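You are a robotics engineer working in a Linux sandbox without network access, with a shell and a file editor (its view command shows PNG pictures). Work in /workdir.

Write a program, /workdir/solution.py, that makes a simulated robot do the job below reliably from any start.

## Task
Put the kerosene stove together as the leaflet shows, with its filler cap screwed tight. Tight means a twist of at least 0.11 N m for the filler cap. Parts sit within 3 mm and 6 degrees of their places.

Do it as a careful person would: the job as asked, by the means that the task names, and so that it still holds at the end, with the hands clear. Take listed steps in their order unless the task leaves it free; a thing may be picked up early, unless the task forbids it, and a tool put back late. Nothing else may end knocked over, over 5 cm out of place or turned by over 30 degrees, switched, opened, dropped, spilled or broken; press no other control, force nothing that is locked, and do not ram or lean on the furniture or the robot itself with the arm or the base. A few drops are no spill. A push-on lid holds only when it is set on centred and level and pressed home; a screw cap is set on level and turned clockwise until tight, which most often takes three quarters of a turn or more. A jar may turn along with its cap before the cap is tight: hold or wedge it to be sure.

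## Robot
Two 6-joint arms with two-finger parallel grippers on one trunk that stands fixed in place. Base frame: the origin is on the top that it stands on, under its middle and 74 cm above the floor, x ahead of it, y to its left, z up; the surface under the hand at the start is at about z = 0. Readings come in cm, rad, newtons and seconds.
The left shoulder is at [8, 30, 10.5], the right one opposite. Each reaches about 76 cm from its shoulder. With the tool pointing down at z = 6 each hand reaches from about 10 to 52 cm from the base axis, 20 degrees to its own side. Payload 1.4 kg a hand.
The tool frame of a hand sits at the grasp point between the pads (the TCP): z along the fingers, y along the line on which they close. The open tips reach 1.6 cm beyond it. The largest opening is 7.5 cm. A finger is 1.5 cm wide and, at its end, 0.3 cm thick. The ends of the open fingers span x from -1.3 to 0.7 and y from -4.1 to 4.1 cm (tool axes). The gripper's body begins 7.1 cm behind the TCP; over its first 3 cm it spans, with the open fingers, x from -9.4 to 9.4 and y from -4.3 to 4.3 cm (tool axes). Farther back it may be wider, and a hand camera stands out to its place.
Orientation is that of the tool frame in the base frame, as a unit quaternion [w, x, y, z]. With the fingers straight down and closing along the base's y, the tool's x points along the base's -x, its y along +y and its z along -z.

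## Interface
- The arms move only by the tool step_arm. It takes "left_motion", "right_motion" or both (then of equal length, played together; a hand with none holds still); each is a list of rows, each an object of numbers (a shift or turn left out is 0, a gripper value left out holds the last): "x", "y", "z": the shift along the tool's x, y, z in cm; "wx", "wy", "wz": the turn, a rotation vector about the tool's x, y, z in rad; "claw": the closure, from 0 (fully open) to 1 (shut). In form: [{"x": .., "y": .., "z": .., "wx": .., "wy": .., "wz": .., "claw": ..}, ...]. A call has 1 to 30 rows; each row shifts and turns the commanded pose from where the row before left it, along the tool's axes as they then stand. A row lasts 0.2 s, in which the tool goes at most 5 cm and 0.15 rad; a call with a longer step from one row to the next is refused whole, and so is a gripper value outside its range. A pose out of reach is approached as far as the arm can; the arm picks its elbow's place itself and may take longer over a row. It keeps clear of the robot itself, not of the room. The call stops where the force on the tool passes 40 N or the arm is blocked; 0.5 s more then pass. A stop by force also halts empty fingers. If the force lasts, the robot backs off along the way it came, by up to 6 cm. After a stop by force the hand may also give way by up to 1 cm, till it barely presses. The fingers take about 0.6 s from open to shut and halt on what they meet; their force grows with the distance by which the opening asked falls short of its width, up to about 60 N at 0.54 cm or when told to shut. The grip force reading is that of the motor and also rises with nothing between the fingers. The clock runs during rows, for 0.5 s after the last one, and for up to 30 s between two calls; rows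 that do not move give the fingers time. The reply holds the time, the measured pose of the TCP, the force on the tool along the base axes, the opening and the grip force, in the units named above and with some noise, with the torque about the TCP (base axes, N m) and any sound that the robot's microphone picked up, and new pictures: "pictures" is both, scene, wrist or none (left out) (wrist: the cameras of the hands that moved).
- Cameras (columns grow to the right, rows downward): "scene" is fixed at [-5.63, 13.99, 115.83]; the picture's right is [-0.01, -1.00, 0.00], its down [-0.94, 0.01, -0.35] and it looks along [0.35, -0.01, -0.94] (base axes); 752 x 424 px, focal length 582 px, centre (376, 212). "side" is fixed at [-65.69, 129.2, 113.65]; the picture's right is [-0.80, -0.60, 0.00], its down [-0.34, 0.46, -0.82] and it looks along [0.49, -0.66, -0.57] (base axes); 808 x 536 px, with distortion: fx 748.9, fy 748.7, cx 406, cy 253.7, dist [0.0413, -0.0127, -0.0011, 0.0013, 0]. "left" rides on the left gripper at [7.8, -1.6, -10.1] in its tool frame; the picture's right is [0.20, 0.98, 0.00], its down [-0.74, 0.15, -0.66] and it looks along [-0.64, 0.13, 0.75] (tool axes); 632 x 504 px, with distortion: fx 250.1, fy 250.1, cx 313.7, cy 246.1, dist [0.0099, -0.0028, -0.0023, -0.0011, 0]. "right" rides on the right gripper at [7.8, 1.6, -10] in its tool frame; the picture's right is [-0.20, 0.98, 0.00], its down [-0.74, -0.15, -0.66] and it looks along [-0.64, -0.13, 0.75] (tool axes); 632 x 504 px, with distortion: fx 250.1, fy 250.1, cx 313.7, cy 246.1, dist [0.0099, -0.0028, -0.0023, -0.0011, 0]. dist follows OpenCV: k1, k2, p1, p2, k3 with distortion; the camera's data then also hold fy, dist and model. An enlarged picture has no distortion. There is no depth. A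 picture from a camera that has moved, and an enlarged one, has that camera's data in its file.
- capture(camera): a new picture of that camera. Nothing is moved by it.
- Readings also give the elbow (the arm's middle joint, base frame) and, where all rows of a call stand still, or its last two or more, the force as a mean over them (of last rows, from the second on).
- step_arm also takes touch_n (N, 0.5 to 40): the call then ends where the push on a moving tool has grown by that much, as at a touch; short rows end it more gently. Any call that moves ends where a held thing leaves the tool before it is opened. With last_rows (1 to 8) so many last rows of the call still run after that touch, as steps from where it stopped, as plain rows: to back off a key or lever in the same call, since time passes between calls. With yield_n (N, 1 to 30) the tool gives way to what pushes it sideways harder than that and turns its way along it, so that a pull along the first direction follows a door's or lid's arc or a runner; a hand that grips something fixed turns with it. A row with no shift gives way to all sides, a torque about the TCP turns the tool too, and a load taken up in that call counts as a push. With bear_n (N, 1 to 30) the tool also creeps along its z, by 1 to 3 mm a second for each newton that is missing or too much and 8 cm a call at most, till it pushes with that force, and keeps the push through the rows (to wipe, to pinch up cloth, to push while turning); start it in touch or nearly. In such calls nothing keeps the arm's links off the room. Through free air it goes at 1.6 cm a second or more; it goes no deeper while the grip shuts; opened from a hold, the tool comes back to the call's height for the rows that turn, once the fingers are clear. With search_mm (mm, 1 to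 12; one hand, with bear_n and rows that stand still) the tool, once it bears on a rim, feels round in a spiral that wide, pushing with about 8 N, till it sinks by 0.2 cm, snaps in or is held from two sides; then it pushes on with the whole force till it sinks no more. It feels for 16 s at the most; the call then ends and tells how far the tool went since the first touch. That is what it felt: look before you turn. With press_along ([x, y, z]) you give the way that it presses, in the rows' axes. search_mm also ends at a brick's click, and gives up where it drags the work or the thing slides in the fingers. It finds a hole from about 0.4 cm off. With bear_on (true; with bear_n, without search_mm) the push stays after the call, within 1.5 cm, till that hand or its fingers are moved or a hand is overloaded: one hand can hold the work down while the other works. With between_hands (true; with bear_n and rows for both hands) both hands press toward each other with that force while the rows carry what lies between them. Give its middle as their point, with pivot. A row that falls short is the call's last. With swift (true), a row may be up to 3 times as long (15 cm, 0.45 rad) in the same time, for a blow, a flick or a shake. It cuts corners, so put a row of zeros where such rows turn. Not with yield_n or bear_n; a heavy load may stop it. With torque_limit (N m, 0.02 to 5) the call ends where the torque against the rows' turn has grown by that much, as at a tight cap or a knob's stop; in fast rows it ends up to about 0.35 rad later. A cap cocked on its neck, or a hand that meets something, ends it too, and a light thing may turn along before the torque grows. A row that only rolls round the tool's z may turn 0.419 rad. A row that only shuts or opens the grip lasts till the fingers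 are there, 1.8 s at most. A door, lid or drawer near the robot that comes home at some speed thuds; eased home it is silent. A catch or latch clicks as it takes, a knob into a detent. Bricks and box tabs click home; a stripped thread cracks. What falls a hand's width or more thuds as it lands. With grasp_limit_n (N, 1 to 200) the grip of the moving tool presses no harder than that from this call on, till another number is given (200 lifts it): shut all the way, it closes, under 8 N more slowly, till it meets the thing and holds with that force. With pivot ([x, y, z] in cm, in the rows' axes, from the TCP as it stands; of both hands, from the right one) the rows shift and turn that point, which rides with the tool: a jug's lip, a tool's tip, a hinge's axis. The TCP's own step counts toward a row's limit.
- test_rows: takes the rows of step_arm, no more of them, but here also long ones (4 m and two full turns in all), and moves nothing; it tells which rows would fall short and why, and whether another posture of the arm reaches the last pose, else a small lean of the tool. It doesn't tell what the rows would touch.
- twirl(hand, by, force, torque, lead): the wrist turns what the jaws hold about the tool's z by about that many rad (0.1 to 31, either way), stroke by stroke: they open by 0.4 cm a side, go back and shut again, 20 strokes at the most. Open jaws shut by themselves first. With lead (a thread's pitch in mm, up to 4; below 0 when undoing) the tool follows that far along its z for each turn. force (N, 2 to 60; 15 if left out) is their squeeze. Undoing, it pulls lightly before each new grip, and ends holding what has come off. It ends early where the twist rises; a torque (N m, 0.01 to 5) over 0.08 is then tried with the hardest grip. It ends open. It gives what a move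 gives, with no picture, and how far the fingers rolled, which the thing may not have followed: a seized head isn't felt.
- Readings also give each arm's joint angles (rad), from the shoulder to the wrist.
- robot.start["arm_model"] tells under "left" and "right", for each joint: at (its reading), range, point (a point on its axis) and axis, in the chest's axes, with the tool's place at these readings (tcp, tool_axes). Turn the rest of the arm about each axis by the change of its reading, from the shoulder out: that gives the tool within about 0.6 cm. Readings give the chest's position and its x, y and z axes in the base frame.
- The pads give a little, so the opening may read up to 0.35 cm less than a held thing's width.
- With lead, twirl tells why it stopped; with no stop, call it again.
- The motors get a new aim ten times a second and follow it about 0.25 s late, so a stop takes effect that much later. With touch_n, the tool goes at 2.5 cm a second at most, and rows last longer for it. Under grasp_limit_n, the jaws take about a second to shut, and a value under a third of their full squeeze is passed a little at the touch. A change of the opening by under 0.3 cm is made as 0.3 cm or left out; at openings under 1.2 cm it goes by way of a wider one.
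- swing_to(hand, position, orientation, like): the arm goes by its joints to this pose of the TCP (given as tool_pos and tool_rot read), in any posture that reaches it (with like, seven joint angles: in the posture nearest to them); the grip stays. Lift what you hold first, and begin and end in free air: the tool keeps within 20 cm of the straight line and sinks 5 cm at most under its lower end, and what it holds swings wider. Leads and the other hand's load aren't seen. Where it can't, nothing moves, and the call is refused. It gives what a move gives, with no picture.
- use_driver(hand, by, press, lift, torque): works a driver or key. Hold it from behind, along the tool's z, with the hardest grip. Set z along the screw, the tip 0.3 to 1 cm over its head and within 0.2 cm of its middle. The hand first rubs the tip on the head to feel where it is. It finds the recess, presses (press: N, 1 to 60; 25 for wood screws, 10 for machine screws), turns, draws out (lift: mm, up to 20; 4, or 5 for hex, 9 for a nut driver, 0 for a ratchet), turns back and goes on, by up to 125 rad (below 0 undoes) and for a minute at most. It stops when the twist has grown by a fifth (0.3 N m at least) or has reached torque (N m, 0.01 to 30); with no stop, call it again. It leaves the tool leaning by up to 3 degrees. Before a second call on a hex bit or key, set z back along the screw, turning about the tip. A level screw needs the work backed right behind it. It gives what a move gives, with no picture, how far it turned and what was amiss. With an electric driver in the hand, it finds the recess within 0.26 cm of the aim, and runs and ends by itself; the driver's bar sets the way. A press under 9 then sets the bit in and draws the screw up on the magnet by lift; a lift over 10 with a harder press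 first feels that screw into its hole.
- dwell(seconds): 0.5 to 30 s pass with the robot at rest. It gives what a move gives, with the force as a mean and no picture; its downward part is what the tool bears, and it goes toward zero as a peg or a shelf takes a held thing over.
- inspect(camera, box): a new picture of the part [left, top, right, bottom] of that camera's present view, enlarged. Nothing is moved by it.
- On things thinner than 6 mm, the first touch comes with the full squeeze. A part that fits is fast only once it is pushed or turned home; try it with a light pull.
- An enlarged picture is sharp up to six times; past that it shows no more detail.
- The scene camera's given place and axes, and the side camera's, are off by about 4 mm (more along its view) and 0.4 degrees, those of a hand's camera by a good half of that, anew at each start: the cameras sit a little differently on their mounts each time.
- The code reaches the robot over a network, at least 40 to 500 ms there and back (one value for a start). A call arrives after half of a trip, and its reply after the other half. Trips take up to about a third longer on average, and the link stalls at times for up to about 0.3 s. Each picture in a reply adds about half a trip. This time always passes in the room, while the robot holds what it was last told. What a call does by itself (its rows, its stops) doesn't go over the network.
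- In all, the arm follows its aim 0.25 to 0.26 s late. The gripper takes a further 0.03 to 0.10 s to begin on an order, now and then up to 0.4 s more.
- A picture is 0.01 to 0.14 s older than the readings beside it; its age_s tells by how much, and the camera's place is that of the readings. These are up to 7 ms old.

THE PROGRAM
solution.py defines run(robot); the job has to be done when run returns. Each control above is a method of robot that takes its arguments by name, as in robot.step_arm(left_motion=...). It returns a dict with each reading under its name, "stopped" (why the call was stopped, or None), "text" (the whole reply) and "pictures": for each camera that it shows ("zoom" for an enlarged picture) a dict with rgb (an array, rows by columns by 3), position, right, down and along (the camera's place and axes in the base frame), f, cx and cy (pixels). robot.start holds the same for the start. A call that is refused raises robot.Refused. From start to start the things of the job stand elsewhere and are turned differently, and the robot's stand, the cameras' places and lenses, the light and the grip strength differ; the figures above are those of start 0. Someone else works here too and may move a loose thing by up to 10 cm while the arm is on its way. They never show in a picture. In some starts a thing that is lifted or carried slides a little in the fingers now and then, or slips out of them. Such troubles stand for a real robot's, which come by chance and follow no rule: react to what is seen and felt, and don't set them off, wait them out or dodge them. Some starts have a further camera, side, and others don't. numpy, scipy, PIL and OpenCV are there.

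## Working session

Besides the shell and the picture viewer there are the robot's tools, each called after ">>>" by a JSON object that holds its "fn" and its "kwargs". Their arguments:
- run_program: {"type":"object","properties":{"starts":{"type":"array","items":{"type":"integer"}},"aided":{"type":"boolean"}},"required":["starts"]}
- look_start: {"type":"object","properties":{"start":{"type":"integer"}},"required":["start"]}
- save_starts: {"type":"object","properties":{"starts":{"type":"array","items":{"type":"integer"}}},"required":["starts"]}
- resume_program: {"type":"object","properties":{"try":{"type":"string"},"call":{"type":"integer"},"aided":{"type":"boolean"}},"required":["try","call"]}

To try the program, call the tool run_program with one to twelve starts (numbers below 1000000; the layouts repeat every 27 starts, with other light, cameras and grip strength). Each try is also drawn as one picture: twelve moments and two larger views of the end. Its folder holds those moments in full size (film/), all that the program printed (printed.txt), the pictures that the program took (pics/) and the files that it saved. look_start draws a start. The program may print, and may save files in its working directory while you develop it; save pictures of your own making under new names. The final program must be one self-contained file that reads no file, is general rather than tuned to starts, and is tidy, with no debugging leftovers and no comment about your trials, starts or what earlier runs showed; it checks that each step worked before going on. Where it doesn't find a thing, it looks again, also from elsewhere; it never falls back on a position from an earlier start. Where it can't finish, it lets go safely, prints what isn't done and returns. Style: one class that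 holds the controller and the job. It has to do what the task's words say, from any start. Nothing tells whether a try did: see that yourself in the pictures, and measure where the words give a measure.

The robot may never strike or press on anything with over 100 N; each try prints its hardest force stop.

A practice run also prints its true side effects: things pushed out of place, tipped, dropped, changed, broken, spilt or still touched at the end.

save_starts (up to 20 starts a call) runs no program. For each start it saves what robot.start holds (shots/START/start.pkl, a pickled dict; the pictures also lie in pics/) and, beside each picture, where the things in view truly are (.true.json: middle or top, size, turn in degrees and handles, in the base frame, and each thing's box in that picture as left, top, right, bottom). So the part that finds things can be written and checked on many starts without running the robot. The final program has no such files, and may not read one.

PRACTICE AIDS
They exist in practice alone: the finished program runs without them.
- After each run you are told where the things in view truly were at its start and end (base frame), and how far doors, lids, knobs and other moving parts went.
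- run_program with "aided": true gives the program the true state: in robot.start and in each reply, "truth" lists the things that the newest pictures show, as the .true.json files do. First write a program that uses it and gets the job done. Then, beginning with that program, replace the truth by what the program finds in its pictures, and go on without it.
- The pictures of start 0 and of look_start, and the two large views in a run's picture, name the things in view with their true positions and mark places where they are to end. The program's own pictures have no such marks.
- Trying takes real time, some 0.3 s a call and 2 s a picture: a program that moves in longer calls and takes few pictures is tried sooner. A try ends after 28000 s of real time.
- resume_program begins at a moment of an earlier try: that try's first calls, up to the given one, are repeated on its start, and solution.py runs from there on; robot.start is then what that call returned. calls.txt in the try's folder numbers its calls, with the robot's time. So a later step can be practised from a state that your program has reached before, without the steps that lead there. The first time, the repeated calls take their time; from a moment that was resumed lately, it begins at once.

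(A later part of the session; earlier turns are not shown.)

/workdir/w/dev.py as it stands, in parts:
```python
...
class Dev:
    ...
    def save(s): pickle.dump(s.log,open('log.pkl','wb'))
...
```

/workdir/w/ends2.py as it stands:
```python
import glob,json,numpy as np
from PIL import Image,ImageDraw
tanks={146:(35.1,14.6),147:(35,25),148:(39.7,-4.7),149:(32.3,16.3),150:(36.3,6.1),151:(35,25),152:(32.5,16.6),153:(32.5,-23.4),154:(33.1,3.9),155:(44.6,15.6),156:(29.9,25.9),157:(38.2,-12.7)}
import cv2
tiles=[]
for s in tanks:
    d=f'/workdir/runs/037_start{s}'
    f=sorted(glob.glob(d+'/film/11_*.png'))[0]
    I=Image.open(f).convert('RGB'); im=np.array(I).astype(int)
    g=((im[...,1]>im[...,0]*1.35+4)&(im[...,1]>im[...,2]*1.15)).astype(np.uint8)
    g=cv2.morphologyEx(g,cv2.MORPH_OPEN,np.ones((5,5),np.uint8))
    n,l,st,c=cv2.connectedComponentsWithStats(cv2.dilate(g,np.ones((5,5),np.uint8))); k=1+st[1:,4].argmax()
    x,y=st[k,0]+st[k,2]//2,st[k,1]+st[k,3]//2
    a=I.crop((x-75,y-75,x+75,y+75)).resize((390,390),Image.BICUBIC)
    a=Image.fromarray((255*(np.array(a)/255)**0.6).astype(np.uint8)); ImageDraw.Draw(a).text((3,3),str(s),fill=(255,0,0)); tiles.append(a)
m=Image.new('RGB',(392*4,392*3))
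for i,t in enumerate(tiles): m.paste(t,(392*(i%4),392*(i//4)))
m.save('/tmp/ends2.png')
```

>>> {"fn": "run_program", "kwargs": {"starts": [184,158,159,160,161,162,163,164,165,166,167,168]}}

```text
start 184: the program ran to its end; ended at 868 s after 534 calls; force stops 0; side effects: none; picture: runs/039_start184/film.png
truly, at the start (base frame, cm): stove tank middle [38.2, -12.7, 5.2], turned -82.0 degrees; wick tube middle [25.5, -35.1, 4.0], turned -82.0 degrees; wick tube middle [26.0, -38.6, 4.0], turned -82.0 degrees; wick tube middle [26.5, -42.2, 4.0], turned -82.0 degrees; wick tube middle [27.0, -45.8, 4.0], turned -82.0 degrees; wick tube middle [29.9, -34.5, 4.0], turned -82.0 degrees; wick tube middle [30.4, -38.1, 4.0], turned -82.0 degrees; wick tube middle [30.9, -41.6, 4.0], turned -82.0 degrees; wick tube middle [31.4, -45.2, 4.0], turned -82.0 degrees; draught drum middle [45.2, -40.5, 3.9], turned -80.0 degrees; wide burner sleeve middle [45.1, -65.4, 4.9], turned -61.0 degrees; narrow burner sleeve middle [16.4, -47.9, 5.7], turned -129.0 degrees; flame spreader middle [13.0, -7.2, 1.5], turned 98.0 degrees; stove leg middle [21.3, 14.1, 8.3], turned -81.0 degrees; stove leg middle [22.0, 10.2, 8.3], turned -81.0 degrees; stove leg middle [22.6, 6.2, 8.3], turned -81.0 degrees
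truly, at the end (base frame, cm): stove tank middle [38.2, -12.6, 5.2], turned -82.0 degrees; wick tube middle [37.1, -16.8, 9.4], turned -85.0 degrees; wick tube middle [35.9, -9.0, 9.4], turned 24.0 degrees; wick tube middle [34.0, -11.5, 9.4], turned 39.0 degrees; wick tube middle [42.3, -13.7, 9.4], turned -26.0 degrees; wick tube middle [39.2, -8.5, 9.4], turned -5.0 degrees; wick tube middle [41.8, -10.5, 9.4], turned -54.0 degrees; wick tube middle [34.4, -14.9, 9.4], turned -22.0 degrees; wick tube middle [40.4, -16.3, 9.4], turned 25.0 degrees; draught drum middle [38.3, -12.6, 12.7], turned -43.0 degrees; wide burner sleeve middle [38.2, -12.6, 13.7], turned 23.0 degrees; narrow burner sleeve middle [38.3, -12.7, 14.5], turned -60.0 degrees; flame spreader middle [38.2, -12.7, 20.8], turned 30.0 degrees; stove leg middle [34.5, -21.9, 13.7], turned -127.0 degrees; stove leg middle [32.0, -4.8, 13.7], turned -95.0 degrees; stove leg middle [48.1, -11.2, 13.7], turned -76.0 degrees
The stove is put together.

start 158: the program ran to its end; ended at 1009 s after 518 calls; force stops 0; side effects: none; picture: runs/039_start158/film.png
truly, at the start (base frame, cm): stove tank middle [43.3, 16.7, 5.2], turned -138.0 degrees; wick tube middle [22.4, 2.6, 4.0], turned -140.0 degrees; wick tube middle [19.6, 0.3, 4.0], turned -140.0 degrees; wick tube middle [16.8, -2.0, 4.0], turned -140.0 degrees; wick tube middle [14.1, -4.3, 4.0], turned -140.0 degrees; wick tube middle [25.2, -0.8, 4.0], turned -140.0 degrees; wick tube middle [22.4, -3.1, 4.0], turned -140.0 degrees; wick tube middle [19.7, -5.4, 4.0], turned -140.0 degrees; wick tube middle [16.9, -7.7, 4.0], turned -140.0 degrees; draught drum middle [34.5, -8.4, 3.9], turned -132.0 degrees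; wide burner sleeve middle [21.5, -23.4, 4.9], turned 71.0 degrees; narrow burner sleeve middle [59.1, 2.4, 5.7], turned -118.0 degrees; flame spreader middle [18.3, 11.7, 1.5], turned 58.0 degrees; stove leg middle [43.5, 46.3, 8.3], turned -138.0 degrees; stove leg middle [40.5, 43.6, 8.3], turned -138.0 degrees; stove leg middle [37.5, 41.0, 8.3], turned -138.0 degrees
truly, at the end (base frame, cm): stove tank middle [43.3, 16.7, 5.2], turned -138.0 degrees; wick tube middle [39.2, 15.3, 9.4], turned -108.0 degrees; wick tube middle [47.3, 18.1, 9.4], turned -81.0 degrees; wick tube middle [41.4, 12.8, 9.4], turned -96.0 degrees; wick tube middle [45.1, 20.6, 9.4], turned -78.0 degrees; wick tube middle [44.7, 12.7, 9.4], turned -142.0 degrees; wick tube middle [47.1, 14.9, 9.4], turned -109.0 degrees; wick tube middle [39.3, 18.6, 9.4], turned -94.0 degrees; wick tube middle [41.8, 20.8, 9.4], turned -60.0 degrees; draught drum middle [43.4, 16.7, 12.7], turned -102.0 degrees; wide burner sleeve middle [43.4, 16.8, 13.7], turned 129.0 degrees; narrow burner sleeve middle [43.4, 16.8, 14.5], turned -135.0 degrees; flame spreader middle [43.4, 16.8, 20.8], turned 114.0 degrees; stove leg middle [50.0, 9.3, 13.7], turned 177.0 degrees; stove leg middle [46.4, 26.3, 13.7], turned -168.0 degrees; stove leg middle [33.5, 14.7, 13.7], turned 179.0 degrees
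The stove is put together.

start 159: the program ran to its end; ended at 958 s after 526 calls; force stops 0; side effects: none; picture: runs/039_start159/film.png
truly, at the start (base frame, cm): stove tank middle [38.7, -6.6, 5.2], turned -88.0 degrees; wick tube middle [20.0, -31.4, 4.0], turned -89.0 degrees; wick tube middle [20.0, -35.0, 4.0], turned -89.0 degrees; wick tube middle [20.1, -38.6, 4.0], turned -89.0 degrees; wick tube middle [20.1, -42.2, 4.0], turned -89.0 degrees; wick tube middle [24.4, -31.4, 4.0], turned -89.0 degrees; wick tube middle [24.4, -35.0, 4.0], turned -89.0 degrees; wick tube middle [24.5, -38.6, 4.0], turned -89.0 degrees; wick tube middle [24.5, -42.2, 4.0], turned -89.0 degrees; draught drum middle [45.5, -28.5, 3.9], turned -90.0 degrees; wide burner sleeve middle [43.7, -49.7, 4.9], turned -7.0 degrees; narrow burner sleeve middle [16.4, -22.5, 5.7], turned -8.0 degrees; flame spreader middle [14.8, -5.0, 1.5], turned -49.0 degrees; stove leg middle [16.4, 12.8, 8.3], turned -114.0 degrees; stove leg middle [14.7, 9.1, 8.3], turned -114.0 degrees; stove leg middle [13.1, 5.5, 8.3], turned -114.0 degrees
truly, at the end (base frame, cm): stove tank middle [38.7, -6.6, 5.2], turned -88.0 degrees; wick tube middle [34.7, -8.4, 9.4], turned -86.0 degrees; wick tube middle [34.6, -5.1, 9.4], turned -57.0 degrees; wick tube middle [40.1, -2.6, 9.4], turned -27.0 degrees; wick tube middle [42.6, -8.1, 9.4], turned -146.0 degrees; wick tube middle [37.1, -10.6, 9.4], turned -106.0 degrees; wick tube middle [40.4, -10.5, 9.4], turned -58.0 degrees; wick tube middle [42.5, -4.8, 9.4], turned -58.0 degrees; draught drum middle [38.7, -6.6, 12.7], turned -57.0 degrees; wide burner sleeve middle [38.7, -6.7, 13.7], turned 53.0 degrees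; narrow burner sleeve middle [38.7, -6.6, 14.5], turned -49.0 degrees; flame spreader middle [38.8, -6.5, 20.8], turned -106.0 degrees; stove leg middle [48.7, -6.2, 13.7], turned -163.0 degrees; stove leg middle [33.4, 1.9, 13.7], turned -117.0 degrees; stove leg middle [34.0, -15.4, 13.7], turned -164.0 degrees; drip ring middle [38.7, -6.7, 20.7], turned -88.0 degrees
The stove is put together.

start 160: the program ran to its end; ended at 849 s after 521 calls; force stops 0; side effects: none; picture: runs/039_start160/film.png
truly, at the start (base frame, cm): stove tank middle [34.7, 4.7, 5.2], turned -97.0 degrees; wick tube middle [27.6, -12.5, 4.0], turned -87.0 degrees; wick tube middle [27.8, -16.1, 4.0], turned -87.0 degrees; wick tube middle [27.9, -19.7, 4.0], turned -87.0 degrees; wick tube middle [28.1, -23.3, 4.0], turned -87.0 degrees; wick tube middle [32.0, -12.3, 4.0], turned -87.0 degrees; wick tube middle [32.2, -15.9, 4.0], turned -87.0 degrees; wick tube middle [32.3, -19.5, 4.0], turned -87.0 degrees; wick tube middle [32.5, -23.1, 4.0], turned -87.0 degrees; draught drum middle [46.5, -19.6, 3.9], turned -77.0 degrees; wide burner sleeve middle [51.9, -43.1, 4.9], turned -143.0 degrees; narrow burner sleeve middle [24.2, -36.5, 5.7], turned -23.0 degrees; flame spreader middle [9.3, -10.0, 1.5], turned -87.0 degrees; stove leg middle [19.6, 38.0, 8.3], turned -80.0 degrees; stove leg middle [20.3, 34.0, 8.3], turned -80.0 degrees; stove leg middle [21.0, 30.1, 8.3], turned -80.0 degrees
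truly, at the end (base frame, cm): stove tank middle [34.7, 4.7, 5.2], turned -97.0 degrees; wick tube middle [30.5, 3.5, 9.4], turned -99.0 degrees; wick tube middle [33.5, 8.8, 9.4], turned -53.0 degrees; wick tube middle [30.9, 6.8, 9.4], turned -53.0 degrees; wick tube middle [38.8, 5.8, 9.4], turned -64.0 degrees; wick tube middle [35.8, 0.5, 9.4], turned -99.0 degrees; wick tube middle [38.4, 2.5, 9.4], turned -51.0 degrees; wick tube middle [36.9, 8.5, 9.4], turned -51.0 degrees; wick tube middle [32.5, 0.9, 9.4], turned -53.0 degrees; draught drum middle [34.7, 4.7, 12.7], turned -38.0 degrees; wide burner sleeve middle [34.6, 4.7, 13.7], turned -96.0 degrees; narrow burner sleeve middle [34.6, 4.7, 14.5], turned 90.0 degrees; flame spreader middle [34.6, 4.6, 20.8], turned -66.0 degrees; stove leg middle [44.7, 3.5, 13.7], turned -146.0 degrees; stove leg middle [28.7, -3.3, 13.7], turned -127.0 degrees; stove leg middle [30.8, 13.9, 13.7], turned -82.0 degrees
The stove is put together.

start 161: the program ran to its end; ended at 978 s after 572 calls; force stops 0; side effects: none; picture: runs/039_start161/film.png
truly, at the start (base frame, cm): stove tank middle [36.5, 15.4, 5.2], turned -92.0 degrees; wick tube middle [26.1, -6.5, 4.0], turned -98.0 degrees; wick tube middle [25.6, -10.0, 4.0], turned -98.0 degrees; wick tube middle [25.1, -13.6, 4.0], turned -98.0 degrees; wick tube middle [24.6, -17.2, 4.0], turned -98.0 degrees; wick tube middle [30.5, -7.1, 4.0], turned -98.0 degrees; wick tube middle [30.0, -10.6, 4.0], turned -98.0 degrees; wick tube middle [29.5, -14.2, 4.0], turned -98.0 degrees; wick tube middle [29.0, -17.8, 4.0], turned -98.0 degrees; draught drum middle [43.5, -8.9, 3.9], turned 3.0 degrees; wide burner sleeve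 middle [47.6, -30.2, 4.9], turned 142.0 degrees; narrow burner sleeve middle [15.4, 4.1, 5.7], turned -49.0 degrees; flame spreader middle [10.1, -14.8, 1.5], turned -174.0 degrees; stove leg middle [19.6, 46.7, 8.3], turned -79.0 degrees; stove leg middle [20.4, 42.7, 8.3], turned -79.0 degrees; stove leg middle [21.1, 38.8, 8.3], turned -79.0 degrees
truly, at the end (base frame, cm): stove tank middle [36.5, 15.4, 5.2], turned -92.0 degrees; wick tube middle [32.4, 13.9, 9.4], turned -59.0 degrees; wick tube middle [34.9, 19.4, 9.4], turned -16.0 degrees; wick tube middle [40.5, 16.9, 9.4], turned -2.0 degrees; wick tube middle [32.5, 17.2, 9.4], turned -62.0 degrees; wick tube middle [40.4, 13.6, 9.4], turned -62.0 degrees; wick tube middle [38.2, 19.4, 9.4], turned -47.0 degrees; wick tube middle [38.0, 11.4, 9.4], turned -77.0 degrees; wick tube middle [34.7, 11.5, 9.4], turned -62.0 degrees; draught drum middle [36.6, 15.2, 12.7], turned 16.0 degrees; wide burner sleeve middle [36.5, 15.4, 13.7], turned -152.0 degrees; narrow burner sleeve middle [36.5, 15.3, 14.5], turned -6.0 degrees; flame spreader middle [36.5, 15.3, 20.8], turned -100.0 degrees; stove leg middle [31.2, 6.9, 13.7], turned 162.0 degrees; stove leg middle [46.5, 15.1, 13.7], turned -155.0 degrees; stove leg middle [31.8, 24.2, 13.7], turned -152.0 degrees
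The stove is put together.

start 162: the program ran to its end; ended at 885 s after 568 calls; force stops 0; side effects: none; picture: runs/039_start162/film.png
truly, at the start (base frame, cm): stove tank middle [35.1, 16.1, 5.2], turned -97.0 degrees; wick tube middle [28.8, -7.3, 4.0], turned -88.0 degrees; wick tube middle [28.9, -10.9, 4.0], turned -88.0 degrees; wick tube middle [29.1, -14.5, 4.0], turned -88.0 degrees; wick tube middle [29.2, -18.1, 4.0], turned -88.0 degrees; wick tube middle [33.2, -7.1, 4.0], turned -88.0 degrees; wick tube middle [33.3, -10.7, 4.0], turned -88.0 degrees; wick tube middle [33.4, -14.3, 4.0], turned -88.0 degrees; wick tube middle [33.6, -17.9, 4.0], turned -88.0 degrees; draught drum middle [47.6, -9.3, 3.9], turned -84.0 degrees; wide burner sleeve middle [41.6, -31.3, 4.9], turned 95.0 degrees; narrow burner sleeve middle [8.7, 6.6, 5.7], turned 82.0 degrees; flame spreader middle [11.9, -5.7, 1.5], turned 69.0 degrees; stove leg middle [18.1, 44.5, 8.3], turned -66.0 degrees; stove leg middle [19.7, 40.8, 8.3], turned -66.0 degrees; stove leg middle [21.4, 37.2, 8.3], turned -66.0 degrees
truly, at the end (base frame, cm): stove tank middle [35.1, 16.1, 5.2], turned -97.0 degrees; wick tube middle [33.9, 20.2, 9.4], turned -36.0 degrees; wick tube middle [36.2, 12.0, 9.4], turned -85.0 degrees; wick tube middle [37.2, 19.9, 9.4], turned -55.0 degrees; wick tube middle [31.4, 18.3, 9.4], turned -54.0 degrees; wick tube middle [38.8, 14.0, 9.4], turned -68.0 degrees; wick tube middle [39.2, 17.3, 9.4], turned -4.0 degrees; wick tube middle [30.9, 15.1, 9.4], turned -68.0 degrees; wick tube middle [32.9, 12.4, 9.4], turned -53.0 degrees; draught drum middle [35.1, 16.0, 12.7], turned -60.0 degrees; wide burner sleeve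 middle [35.1, 16.2, 13.7], turned 151.0 degrees; narrow burner sleeve middle [35.0, 16.1, 14.5], turned 119.0 degrees; flame spreader middle [35.1, 16.2, 20.8], turned 120.0 degrees; stove leg middle [45.0, 14.8, 13.7], turned -150.0 degrees; stove leg middle [29.0, 8.2, 13.7], turned -98.0 degrees; stove leg middle [31.2, 25.4, 13.7], turned -125.0 degrees
The stove is put together.

start 163: the program ran to its end; ended at 1048 s after 556 calls; force stops 0; side effects: none; picture: runs/039_start163/film.png
truly, at the start (base frame, cm): stove tank middle [37.6, 25.7, 5.2], turned -89.0 degrees; wick tube middle [26.7, 5.3, 4.0], turned -107.0 degrees; wick tube middle [25.6, 1.8, 4.0], turned -107.0 degrees; wick tube middle [24.6, -1.6, 4.0], turned -107.0 degrees; wick tube middle [23.5, -5.0, 4.0], turned -107.0 degrees; wick tube middle [30.9, 4.0, 4.0], turned -107.0 degrees; wick tube middle [29.8, 0.5, 4.0], turned -107.0 degrees; wick tube middle [28.8, -2.9, 4.0], turned -107.0 degrees; wick tube middle [27.7, -6.4, 4.0], turned -107.0 degrees; draught drum middle [43.3, 0.1, 3.9], turned -85.0 degrees; wide burner sleeve middle [49.5, -20.6, 4.9], turned 101.0 degrees; narrow burner sleeve middle [15.9, 16.7, 5.7], turned -82.0 degrees; flame spreader middle [12.7, 3.9, 1.5], turned -70.0 degrees; stove leg middle [12.1, 49.8, 8.3], turned -53.0 degrees; stove leg middle [14.5, 46.6, 8.3], turned -53.0 degrees; stove leg middle [16.8, 43.4, 8.3], turned -53.0 degrees
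truly, at the end (base frame, cm): stove tank middle [37.6, 25.7, 5.2], turned -89.0 degrees; wick tube middle [39.1, 29.8, 9.4], turned -43.0 degrees; wick tube middle [39.3, 21.9, 9.4], turned -58.0 degrees; wick tube middle [33.6, 23.9, 9.4], turned -26.0 degrees; wick tube middle [35.8, 29.6, 9.4], turned -30.0 degrees; wick tube middle [41.5, 27.4, 9.4], turned -43.0 degrees; wick tube middle [41.5, 24.2, 9.4], turned -91.0 degrees; wick tube middle [36.1, 21.7, 9.4], turned -43.0 degrees; wick tube middle [33.6, 27.2, 9.4], turned -59.0 degrees; draught drum middle [37.7, 25.6, 12.7], turned -53.0 degrees; wide burner sleeve middle [37.6, 25.7, 13.7], turned -137.0 degrees; narrow burner sleeve middle [37.6, 25.6, 14.5], turned -5.0 degrees; flame spreader middle [37.6, 25.7, 20.8], turned 7.0 degrees; stove leg middle [47.6, 26.0, 13.7], turned -122.0 degrees; stove leg middle [32.8, 16.9, 13.7], turned -103.0 degrees; stove leg middle [32.3, 34.3, 13.7], turned -72.0 degrees
The stove is put together.

start 164: the program ran to its end; ended at 1076 s after 596 calls; force stops 0; side effects: none; picture: runs/039_start164/film.png
truly, at the start (base frame, cm): stove tank middle [36.0, -24.4, 5.2], turned -95.0 degrees; wick tube middle [26.5, -47.2, 4.0], turned -94.0 degrees; wick tube middle [26.2, -50.8, 4.0], turned -94.0 degrees; wick tube middle [26.0, -54.4, 4.0], turned -94.0 degrees; wick tube middle [25.8, -57.9, 4.0], turned -94.0 degrees; wick tube middle [30.8, -47.4, 4.0], turned -94.0 degrees; wick tube middle [30.6, -51.0, 4.0], turned -94.0 degrees; wick tube middle [30.4, -54.6, 4.0], turned -94.0 degrees; wick tube middle [30.2, -58.2, 4.0], turned -94.0 degrees; draught drum middle [50.2, -49.1, 3.9], turned 173.0 degrees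; wide burner sleeve middle [20.8, -70.9, 4.9], turned 159.0 degrees; narrow burner sleeve middle [34.7, -75.7, 5.7], turned -46.0 degrees; flame spreader middle [9.5, -48.0, 1.5], turned -44.0 degrees; stove leg middle [21.7, 5.4, 8.3], turned -87.0 degrees; stove leg middle [21.9, 1.4, 8.3], turned -87.0 degrees; stove leg middle [22.1, -2.6, 8.3], turned -87.0 degrees
truly, at the end (base frame, cm): stove tank middle [36.0, -24.4, 5.2], turned -95.0 degrees; wick tube middle [34.0, -28.1, 9.4], turned -64.0 degrees; wick tube middle [37.9, -20.5, 9.4], turned 43.0 degrees; wick tube middle [31.8, -25.7, 9.4], turned -35.0 degrees; wick tube middle [40.0, -23.0, 9.4], turned -3.0 degrees; wick tube middle [34.7, -20.2, 9.4], turned -49.0 degrees; wick tube middle [39.8, -26.3, 9.4], turned -40.0 degrees; wick tube middle [32.1, -22.3, 9.4], turned -19.0 degrees; wick tube middle [37.2, -28.4, 9.4], turned -3.0 degrees; draught drum middle [36.0, -24.3, 12.7], turned -161.0 degrees; wide burner sleeve middle [36.0, -24.3, 13.7], turned -118.0 degrees; narrow burner sleeve middle [36.1, -24.3, 14.5], turned 24.0 degrees; flame spreader middle [36.2, -24.3, 20.8], turned 85.0 degrees; stove leg middle [31.8, -15.3, 13.7], turned -107.0 degrees; stove leg middle [46.0, -25.3, 13.7], turned -39.0 degrees; stove leg middle [30.2, -32.6, 13.7], turned -149.0 degrees
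The stove is put together.

start 165: the program ran to its end; ended at 871 s after 562 calls; force stops 0; side effects: none; picture: runs/039_start165/film.png
truly, at the start (base frame, cm): stove tank middle [40.9, 19.7, 5.2], turned -82.0 degrees; wick tube middle [22.7, -7.0, 4.0], turned -94.0 degrees; wick tube middle [22.4, -10.6, 4.0], turned -94.0 degrees; wick tube middle [22.2, -14.2, 4.0], turned -94.0 degrees; wick tube middle [21.9, -17.8, 4.0], turned -94.0 degrees; wick tube middle [27.1, -7.4, 4.0], turned -94.0 degrees; wick tube middle [26.8, -11.0, 4.0], turned -94.0 degrees; wick tube middle [26.6, -14.5, 4.0], turned -94.0 degrees; wick tube middle [26.3, -18.1, 4.0], turned -94.0 degrees; draught drum middle [42.6, -8.7, 3.9], turned -11.0 degrees; wide burner sleeve middle [27.6, -28.8, 4.9], turned 82.0 degrees; narrow burner sleeve middle [10.8, -3.8, 5.7], turned 166.0 degrees; flame spreader middle [21.4, 4.5, 1.5], turned -79.0 degrees; stove leg middle [23.0, 46.4, 8.3], turned -90.0 degrees; stove leg middle [23.0, 42.4, 8.3], turned -90.0 degrees; stove leg middle [23.0, 38.4, 8.3], turned -90.0 degrees
truly, at the end (base frame, cm): stove tank middle [40.8, 19.8, 5.2], turned -82.0 degrees; wick tube middle [41.8, 23.9, 9.4], turned -37.0 degrees; wick tube middle [44.9, 18.7, 9.4], turned -51.0 degrees; wick tube middle [39.7, 15.6, 9.4], turned -37.0 degrees; wick tube middle [38.6, 23.4, 9.4], turned -21.0 degrees; wick tube middle [44.4, 22.0, 9.4], turned -37.0 degrees; wick tube middle [43.0, 16.1, 9.4], turned -67.0 degrees; wick tube middle [37.1, 17.5, 9.4], turned -52.0 degrees; wick tube middle [36.6, 20.8, 9.4], turned -53.0 degrees; draught drum middle [40.9, 19.7, 12.7], turned 11.0 degrees; wide burner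 sleeve middle [40.8, 19.8, 13.7], turned 131.0 degrees; narrow burner sleeve middle [40.8, 19.7, 14.5], turned -141.0 degrees; flame spreader middle [40.8, 19.6, 20.8], turned -42.0 degrees; stove leg middle [50.7, 21.2, 13.7], turned -158.0 degrees; stove leg middle [37.2, 10.5, 13.7], turned -156.0 degrees; stove leg middle [34.6, 27.6, 13.7], turned -125.0 degrees
The stove is put together.

start 166: the program ran to its end; ended at 953 s after 551 calls; force stops 0; side effects: none; picture: runs/039_start166/film.png
truly, at the start (base frame, cm): stove tank middle [36.8, 14.5, 5.2], turned -91.0 degrees; wick tube middle [18.6, -10.3, 4.0], turned -80.0 degrees; wick tube middle [19.2, -13.8, 4.0], turned -80.0 degrees; wick tube middle [19.9, -17.4, 4.0], turned -80.0 degrees; wick tube middle [20.5, -20.9, 4.0], turned -80.0 degrees; wick tube middle [22.9, -9.5, 4.0], turned -80.0 degrees; wick tube middle [23.5, -13.1, 4.0], turned -80.0 degrees; wick tube middle [24.2, -16.6, 4.0], turned -80.0 degrees; wick tube middle [24.8, -20.1, 4.0], turned -80.0 degrees; draught drum middle [44.6, -10.9, 3.9], turned -90.0 degrees; wide burner sleeve middle [41.0, -31.8, 4.9], turned 52.0 degrees; narrow burner sleeve middle [30.8, -2.4, 5.7], turned -92.0 degrees; flame spreader middle [15.8, 13.4, 1.5], turned 95.0 degrees; stove leg middle [18.8, 41.2, 8.3], turned -96.0 degrees; stove leg middle [18.4, 37.2, 8.3], turned -96.0 degrees; stove leg middle [18.0, 33.2, 8.3], turned -96.0 degrees
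truly, at the end (base frame, cm): stove tank middle [36.8, 14.5, 5.2], turned -91.0 degrees; wick tube middle [40.7, 12.8, 9.4], turned -46.0 degrees; wick tube middle [40.7, 16.1, 9.4], turned 15.0 degrees; wick tube middle [32.8, 13.0, 9.4], turned -46.0 degrees; wick tube middle [35.0, 10.6, 9.4], turned -33.0 degrees; wick tube middle [38.4, 10.6, 9.4], turned -77.0 degrees; wick tube middle [35.2, 18.5, 9.4], turned -30.0 degrees; wick tube middle [38.5, 18.5, 9.4], turned -47.0 degrees; wick tube middle [32.9, 16.3, 9.4], turned -46.0 degrees; draught drum middle [36.8, 14.5, 12.7], turned -46.0 degrees; wide burner sleeve middle [36.8, 14.6, 13.7], turned 113.0 degrees; narrow burner sleeve middle [36.9, 14.4, 14.5], turned -78.0 degrees; flame spreader middle [36.8, 14.4, 20.8], turned 170.0 degrees; stove leg middle [46.8, 14.3, 13.7], turned -171.0 degrees; stove leg middle [31.6, 6.0, 13.7], turned -151.0 degrees; stove leg middle [32.0, 23.3, 13.7], turned -107.0 degrees
The stove is put together.

start 167: the program ran to its end; ended at 787 s after 509 calls; force stops 0; side effects: none; picture: runs/039_start167/film.png
truly, at the start (base frame, cm): stove tank middle [33.2, -25.5, 5.2], turned 178.0 degrees; wick tube middle [22.2, -50.7, 4.0], turned -104.0 degrees; wick tube middle [21.3, -54.2, 4.0], turned -104.0 degrees; wick tube middle [20.4, -57.7, 4.0], turned -104.0 degrees; wick tube middle [19.6, -61.2, 4.0], turned -104.0 degrees; wick tube middle [26.4, -51.7, 4.0], turned -104.0 degrees; wick tube middle [25.6, -55.2, 4.0], turned -104.0 degrees; wick tube middle [24.7, -58.7, 4.0], turned -104.0 degrees; wick tube middle [23.8, -62.2, 4.0], turned -104.0 degrees; draught drum middle [45.2, -52.9, 3.9], turned -82.0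 degrees; wide burner sleeve middle [35.1, -75.7, 4.9], turned -98.0 degrees; narrow burner sleeve middle [50.6, -27.8, 5.7], turned 88.0 degrees; flame spreader middle [11.5, -16.7, 1.5], turned -84.0 degrees; stove leg middle [23.4, 2.6, 8.3], turned -85.0 degrees; stove leg middle [23.7, -1.4, 8.3], turned -85.0 degrees; stove leg middle [24.0, -5.3, 8.3], turned -85.0 degrees
truly, at the end (base frame, cm): stove tank middle [33.2, -25.5, 5.2], turned 178.0 degrees; wick tube middle [31.3, -29.3, 9.4], turned -3.0 degrees; wick tube middle [29.2, -23.7, 9.4], turned -17.0 degrees; wick tube middle [37.1, -24.0, 9.4], turned 0.0 degrees; wick tube middle [37.0, -27.2, 9.4], turned -34.0 degrees; wick tube middle [34.7, -29.4, 9.4], turned -52.0 degrees; wick tube middle [31.7, -21.5, 9.4], turned -47.0 degrees; wick tube middle [34.9, -21.6, 9.4], turned 32.0 degrees; wick tube middle [29.1, -27.0, 9.4], turned -32.0 degrees; draught drum middle [33.2, -25.3, 12.7], turned -57.0 degrees; wide burner sleeve middle [33.2, -25.4, 13.7], turned -43.0 degrees; narrow burner sleeve middle [33.1, -25.4, 14.5], turned 57.0 degrees; flame spreader middle [33.2, -25.4, 20.8], turned -132.0 degrees; stove leg middle [24.7, -20.1, 13.7], turned -122.0 degrees; stove leg middle [32.8, -35.5, 13.7], turned -167.0 degrees; stove leg middle [42.0, -20.8, 13.7], turned 173.0 degrees
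The stove is put together.

start 168: the program ran to its end; ended at 1199 s after 605 calls; force stops 0; side effects: none; picture: runs/039_start168/film.png
truly, at the start (base frame, cm): stove tank middle [41.8, -4.0, 5.2], turned 2.0 degrees; wick tube middle [22.5, -37.3, 4.0], turned -88.0 degrees; wick tube middle [22.6, -40.9, 4.0], turned -88.0 degrees; wick tube middle [22.8, -44.5, 4.0], turned -88.0 degrees; wick tube middle [22.9, -48.1, 4.0], turned -88.0 degrees; wick tube middle [26.9, -37.1, 4.0], turned -88.0 degrees; wick tube middle [27.0, -40.7, 4.0], turned -88.0 degrees; wick tube middle [27.2, -44.3, 4.0], turned -88.0 degrees; wick tube middle [27.3, -47.9, 4.0], turned -88.0 degrees; draught drum middle [45.0, -26.3, 3.9], turned -87.0 degrees; wide burner sleeve middle [56.0, -45.9, 4.9], turned -90.0 degrees; narrow burner sleeve middle [17.0, -12.9, 5.7], turned -157.0 degrees; flame spreader middle [27.9, -25.9, 1.5], turned -22.0 degrees; stove leg middle [24.5, 18.9, 8.3], turned -90.0 degrees; stove leg middle [24.5, 14.9, 8.3], turned -90.0 degrees; stove leg middle [24.5, 10.9, 8.3], turned -90.0 degrees
truly, at the end (base frame, cm): stove tank middle [41.8, -4.0, 5.2], turned 1.0 degrees; wick tube middle [40.2, -8.0, 9.4], turned -92.0 degrees; wick tube middle [45.6, -2.3, 9.4], turned -57.0 degrees; wick tube middle [45.7, -5.5, 9.4], turned -15.0 degrees; wick tube middle [43.2, 0.0, 9.4], turned 17.0 degrees; wick tube middle [37.7, -2.4, 9.4], turned -47.0 degrees; wick tube middle [43.4, -7.9, 9.4], turned -59.0 degrees; wick tube middle [37.8, -5.7, 9.4], turned -33.0 degrees; wick tube middle [39.9, -0.1, 9.4], turned 15.0 degrees; draught drum middle [41.8, -3.8, 12.7], turned -87.0 degrees; wide burner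 sleeve middle [41.7, -4.0, 13.7], turned -47.0 degrees; narrow burner sleeve middle [41.8, -3.9, 14.5], turned -141.0 degrees; flame spreader middle [41.9, -3.9, 20.8], turned -37.0 degrees; stove leg middle [41.5, 6.0, 13.7], turned -88.0 degrees; stove leg middle [33.3, -9.2, 13.7], turned -87.0 degrees; stove leg middle [50.5, -8.7, 13.7], turned -118.0 degrees
The stove is put together.
```

```bash
cd /workdir/w; sed -i 's/^tanks=.*/tanks=[184,158,159,160,161,162,163,164,165,166,167,168]/; s/037_/039_/' ends2.py; python3 ends2.py; cat > rec2.py <<'E'
import glob,re,sys,numpy as np
from PIL import Image,ImageDraw
tiles=[]
for s in [184,158,159,160,161,162,163,164,165,166,167,168]:
    d=f'/workdir/runs/039_start{s}/pics'
    ps=sorted((int(re.search(r'/(\d+)_\w+.png',q)[1]),q) for q in glob.glob(d+'/*.png'))
    ns=[k for k,q in ps if 'scene' in q and k>7]; print(s,ns)
    for n in ns:
        if n<45: continue
        h=[q for k,q in ps if k<n and ('left' in q or 'right' in q)][-1]
        t=Image.new('RGB',(930,305))
        t.paste(Image.open(h).convert('RGB').resize((378,302)),(0,0)); t.paste(Image.open(f'{d}/{n:03d}_scene.png').convert('RGB').resize((540,302)),(380,0))
        ImageDraw.Draw(t).text((3,3),f'{s} {h.split("/")[-1]} / {n}',fill=(255,0,0)); tiles.append(t)
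m=Image.new('RGB',(1860,305*((len(tiles)+1)//2)))
for i,t in enumerate(tiles): m.paste(t,(930*(i%2),305*(i//2)))
m.save('/tmp/rec0.png')
fs=sorted(glob.glob('/workdir/runs/039_start159/film/*.png')); print(fs[-5:], Image.open(fs[0]).size)
d='/workdir/runs/039_start159/pics'
ps=[q for q in sorted(glob.glob(d+'/*.png')) if 255<int(re.search(r'/(\d+)_\w+.png',q)[1])<330]; print([p.split('/')[-1] for p in ps])
m=Image.new('RGB',(1580,316*((len(ps[:12])+3)//4)))
for i,p in enumerate(ps[:12]):
    t=Image.open(p).convert('RGB').resize((395,315)); ImageDraw.Draw(t).text((3,3),p.split('/')[-1],fill=(255,0,0)); m.paste(t,(395*(i%4),316*(i//4)))
m.save('/tmp/m.png')
E
python3 rec2.py
```

```text
184 [544]
158 []
159 [453]
160 []
161 [541, 560]
162 [476, 545]
163 []
164 [376]
165 [459]
166 [525]
167 []
168 [53, 363]
['/workdir/runs/039_start159/film/07_453s.png', '/workdir/runs/039_start159/film/08_627s.png', '/workdir/runs/039_start159/film/09_723s.png', '/workdir/runs/039_start159/film/10_846s.png', '/workdir/runs/039_start159/film/11_958s.png'] (640, 400)
['262_right.png', '264_right.png', '267_right.png', '273_right.png', '275_zoom.png', '287_right.png', '289_right.png', '291_right.png', '296_right.png', '300_zoom.png', '303_right.png', '308_right.png', '310_right.png', '318_right.png', '320_right.png', '327_right.png', '329_right.png']
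```

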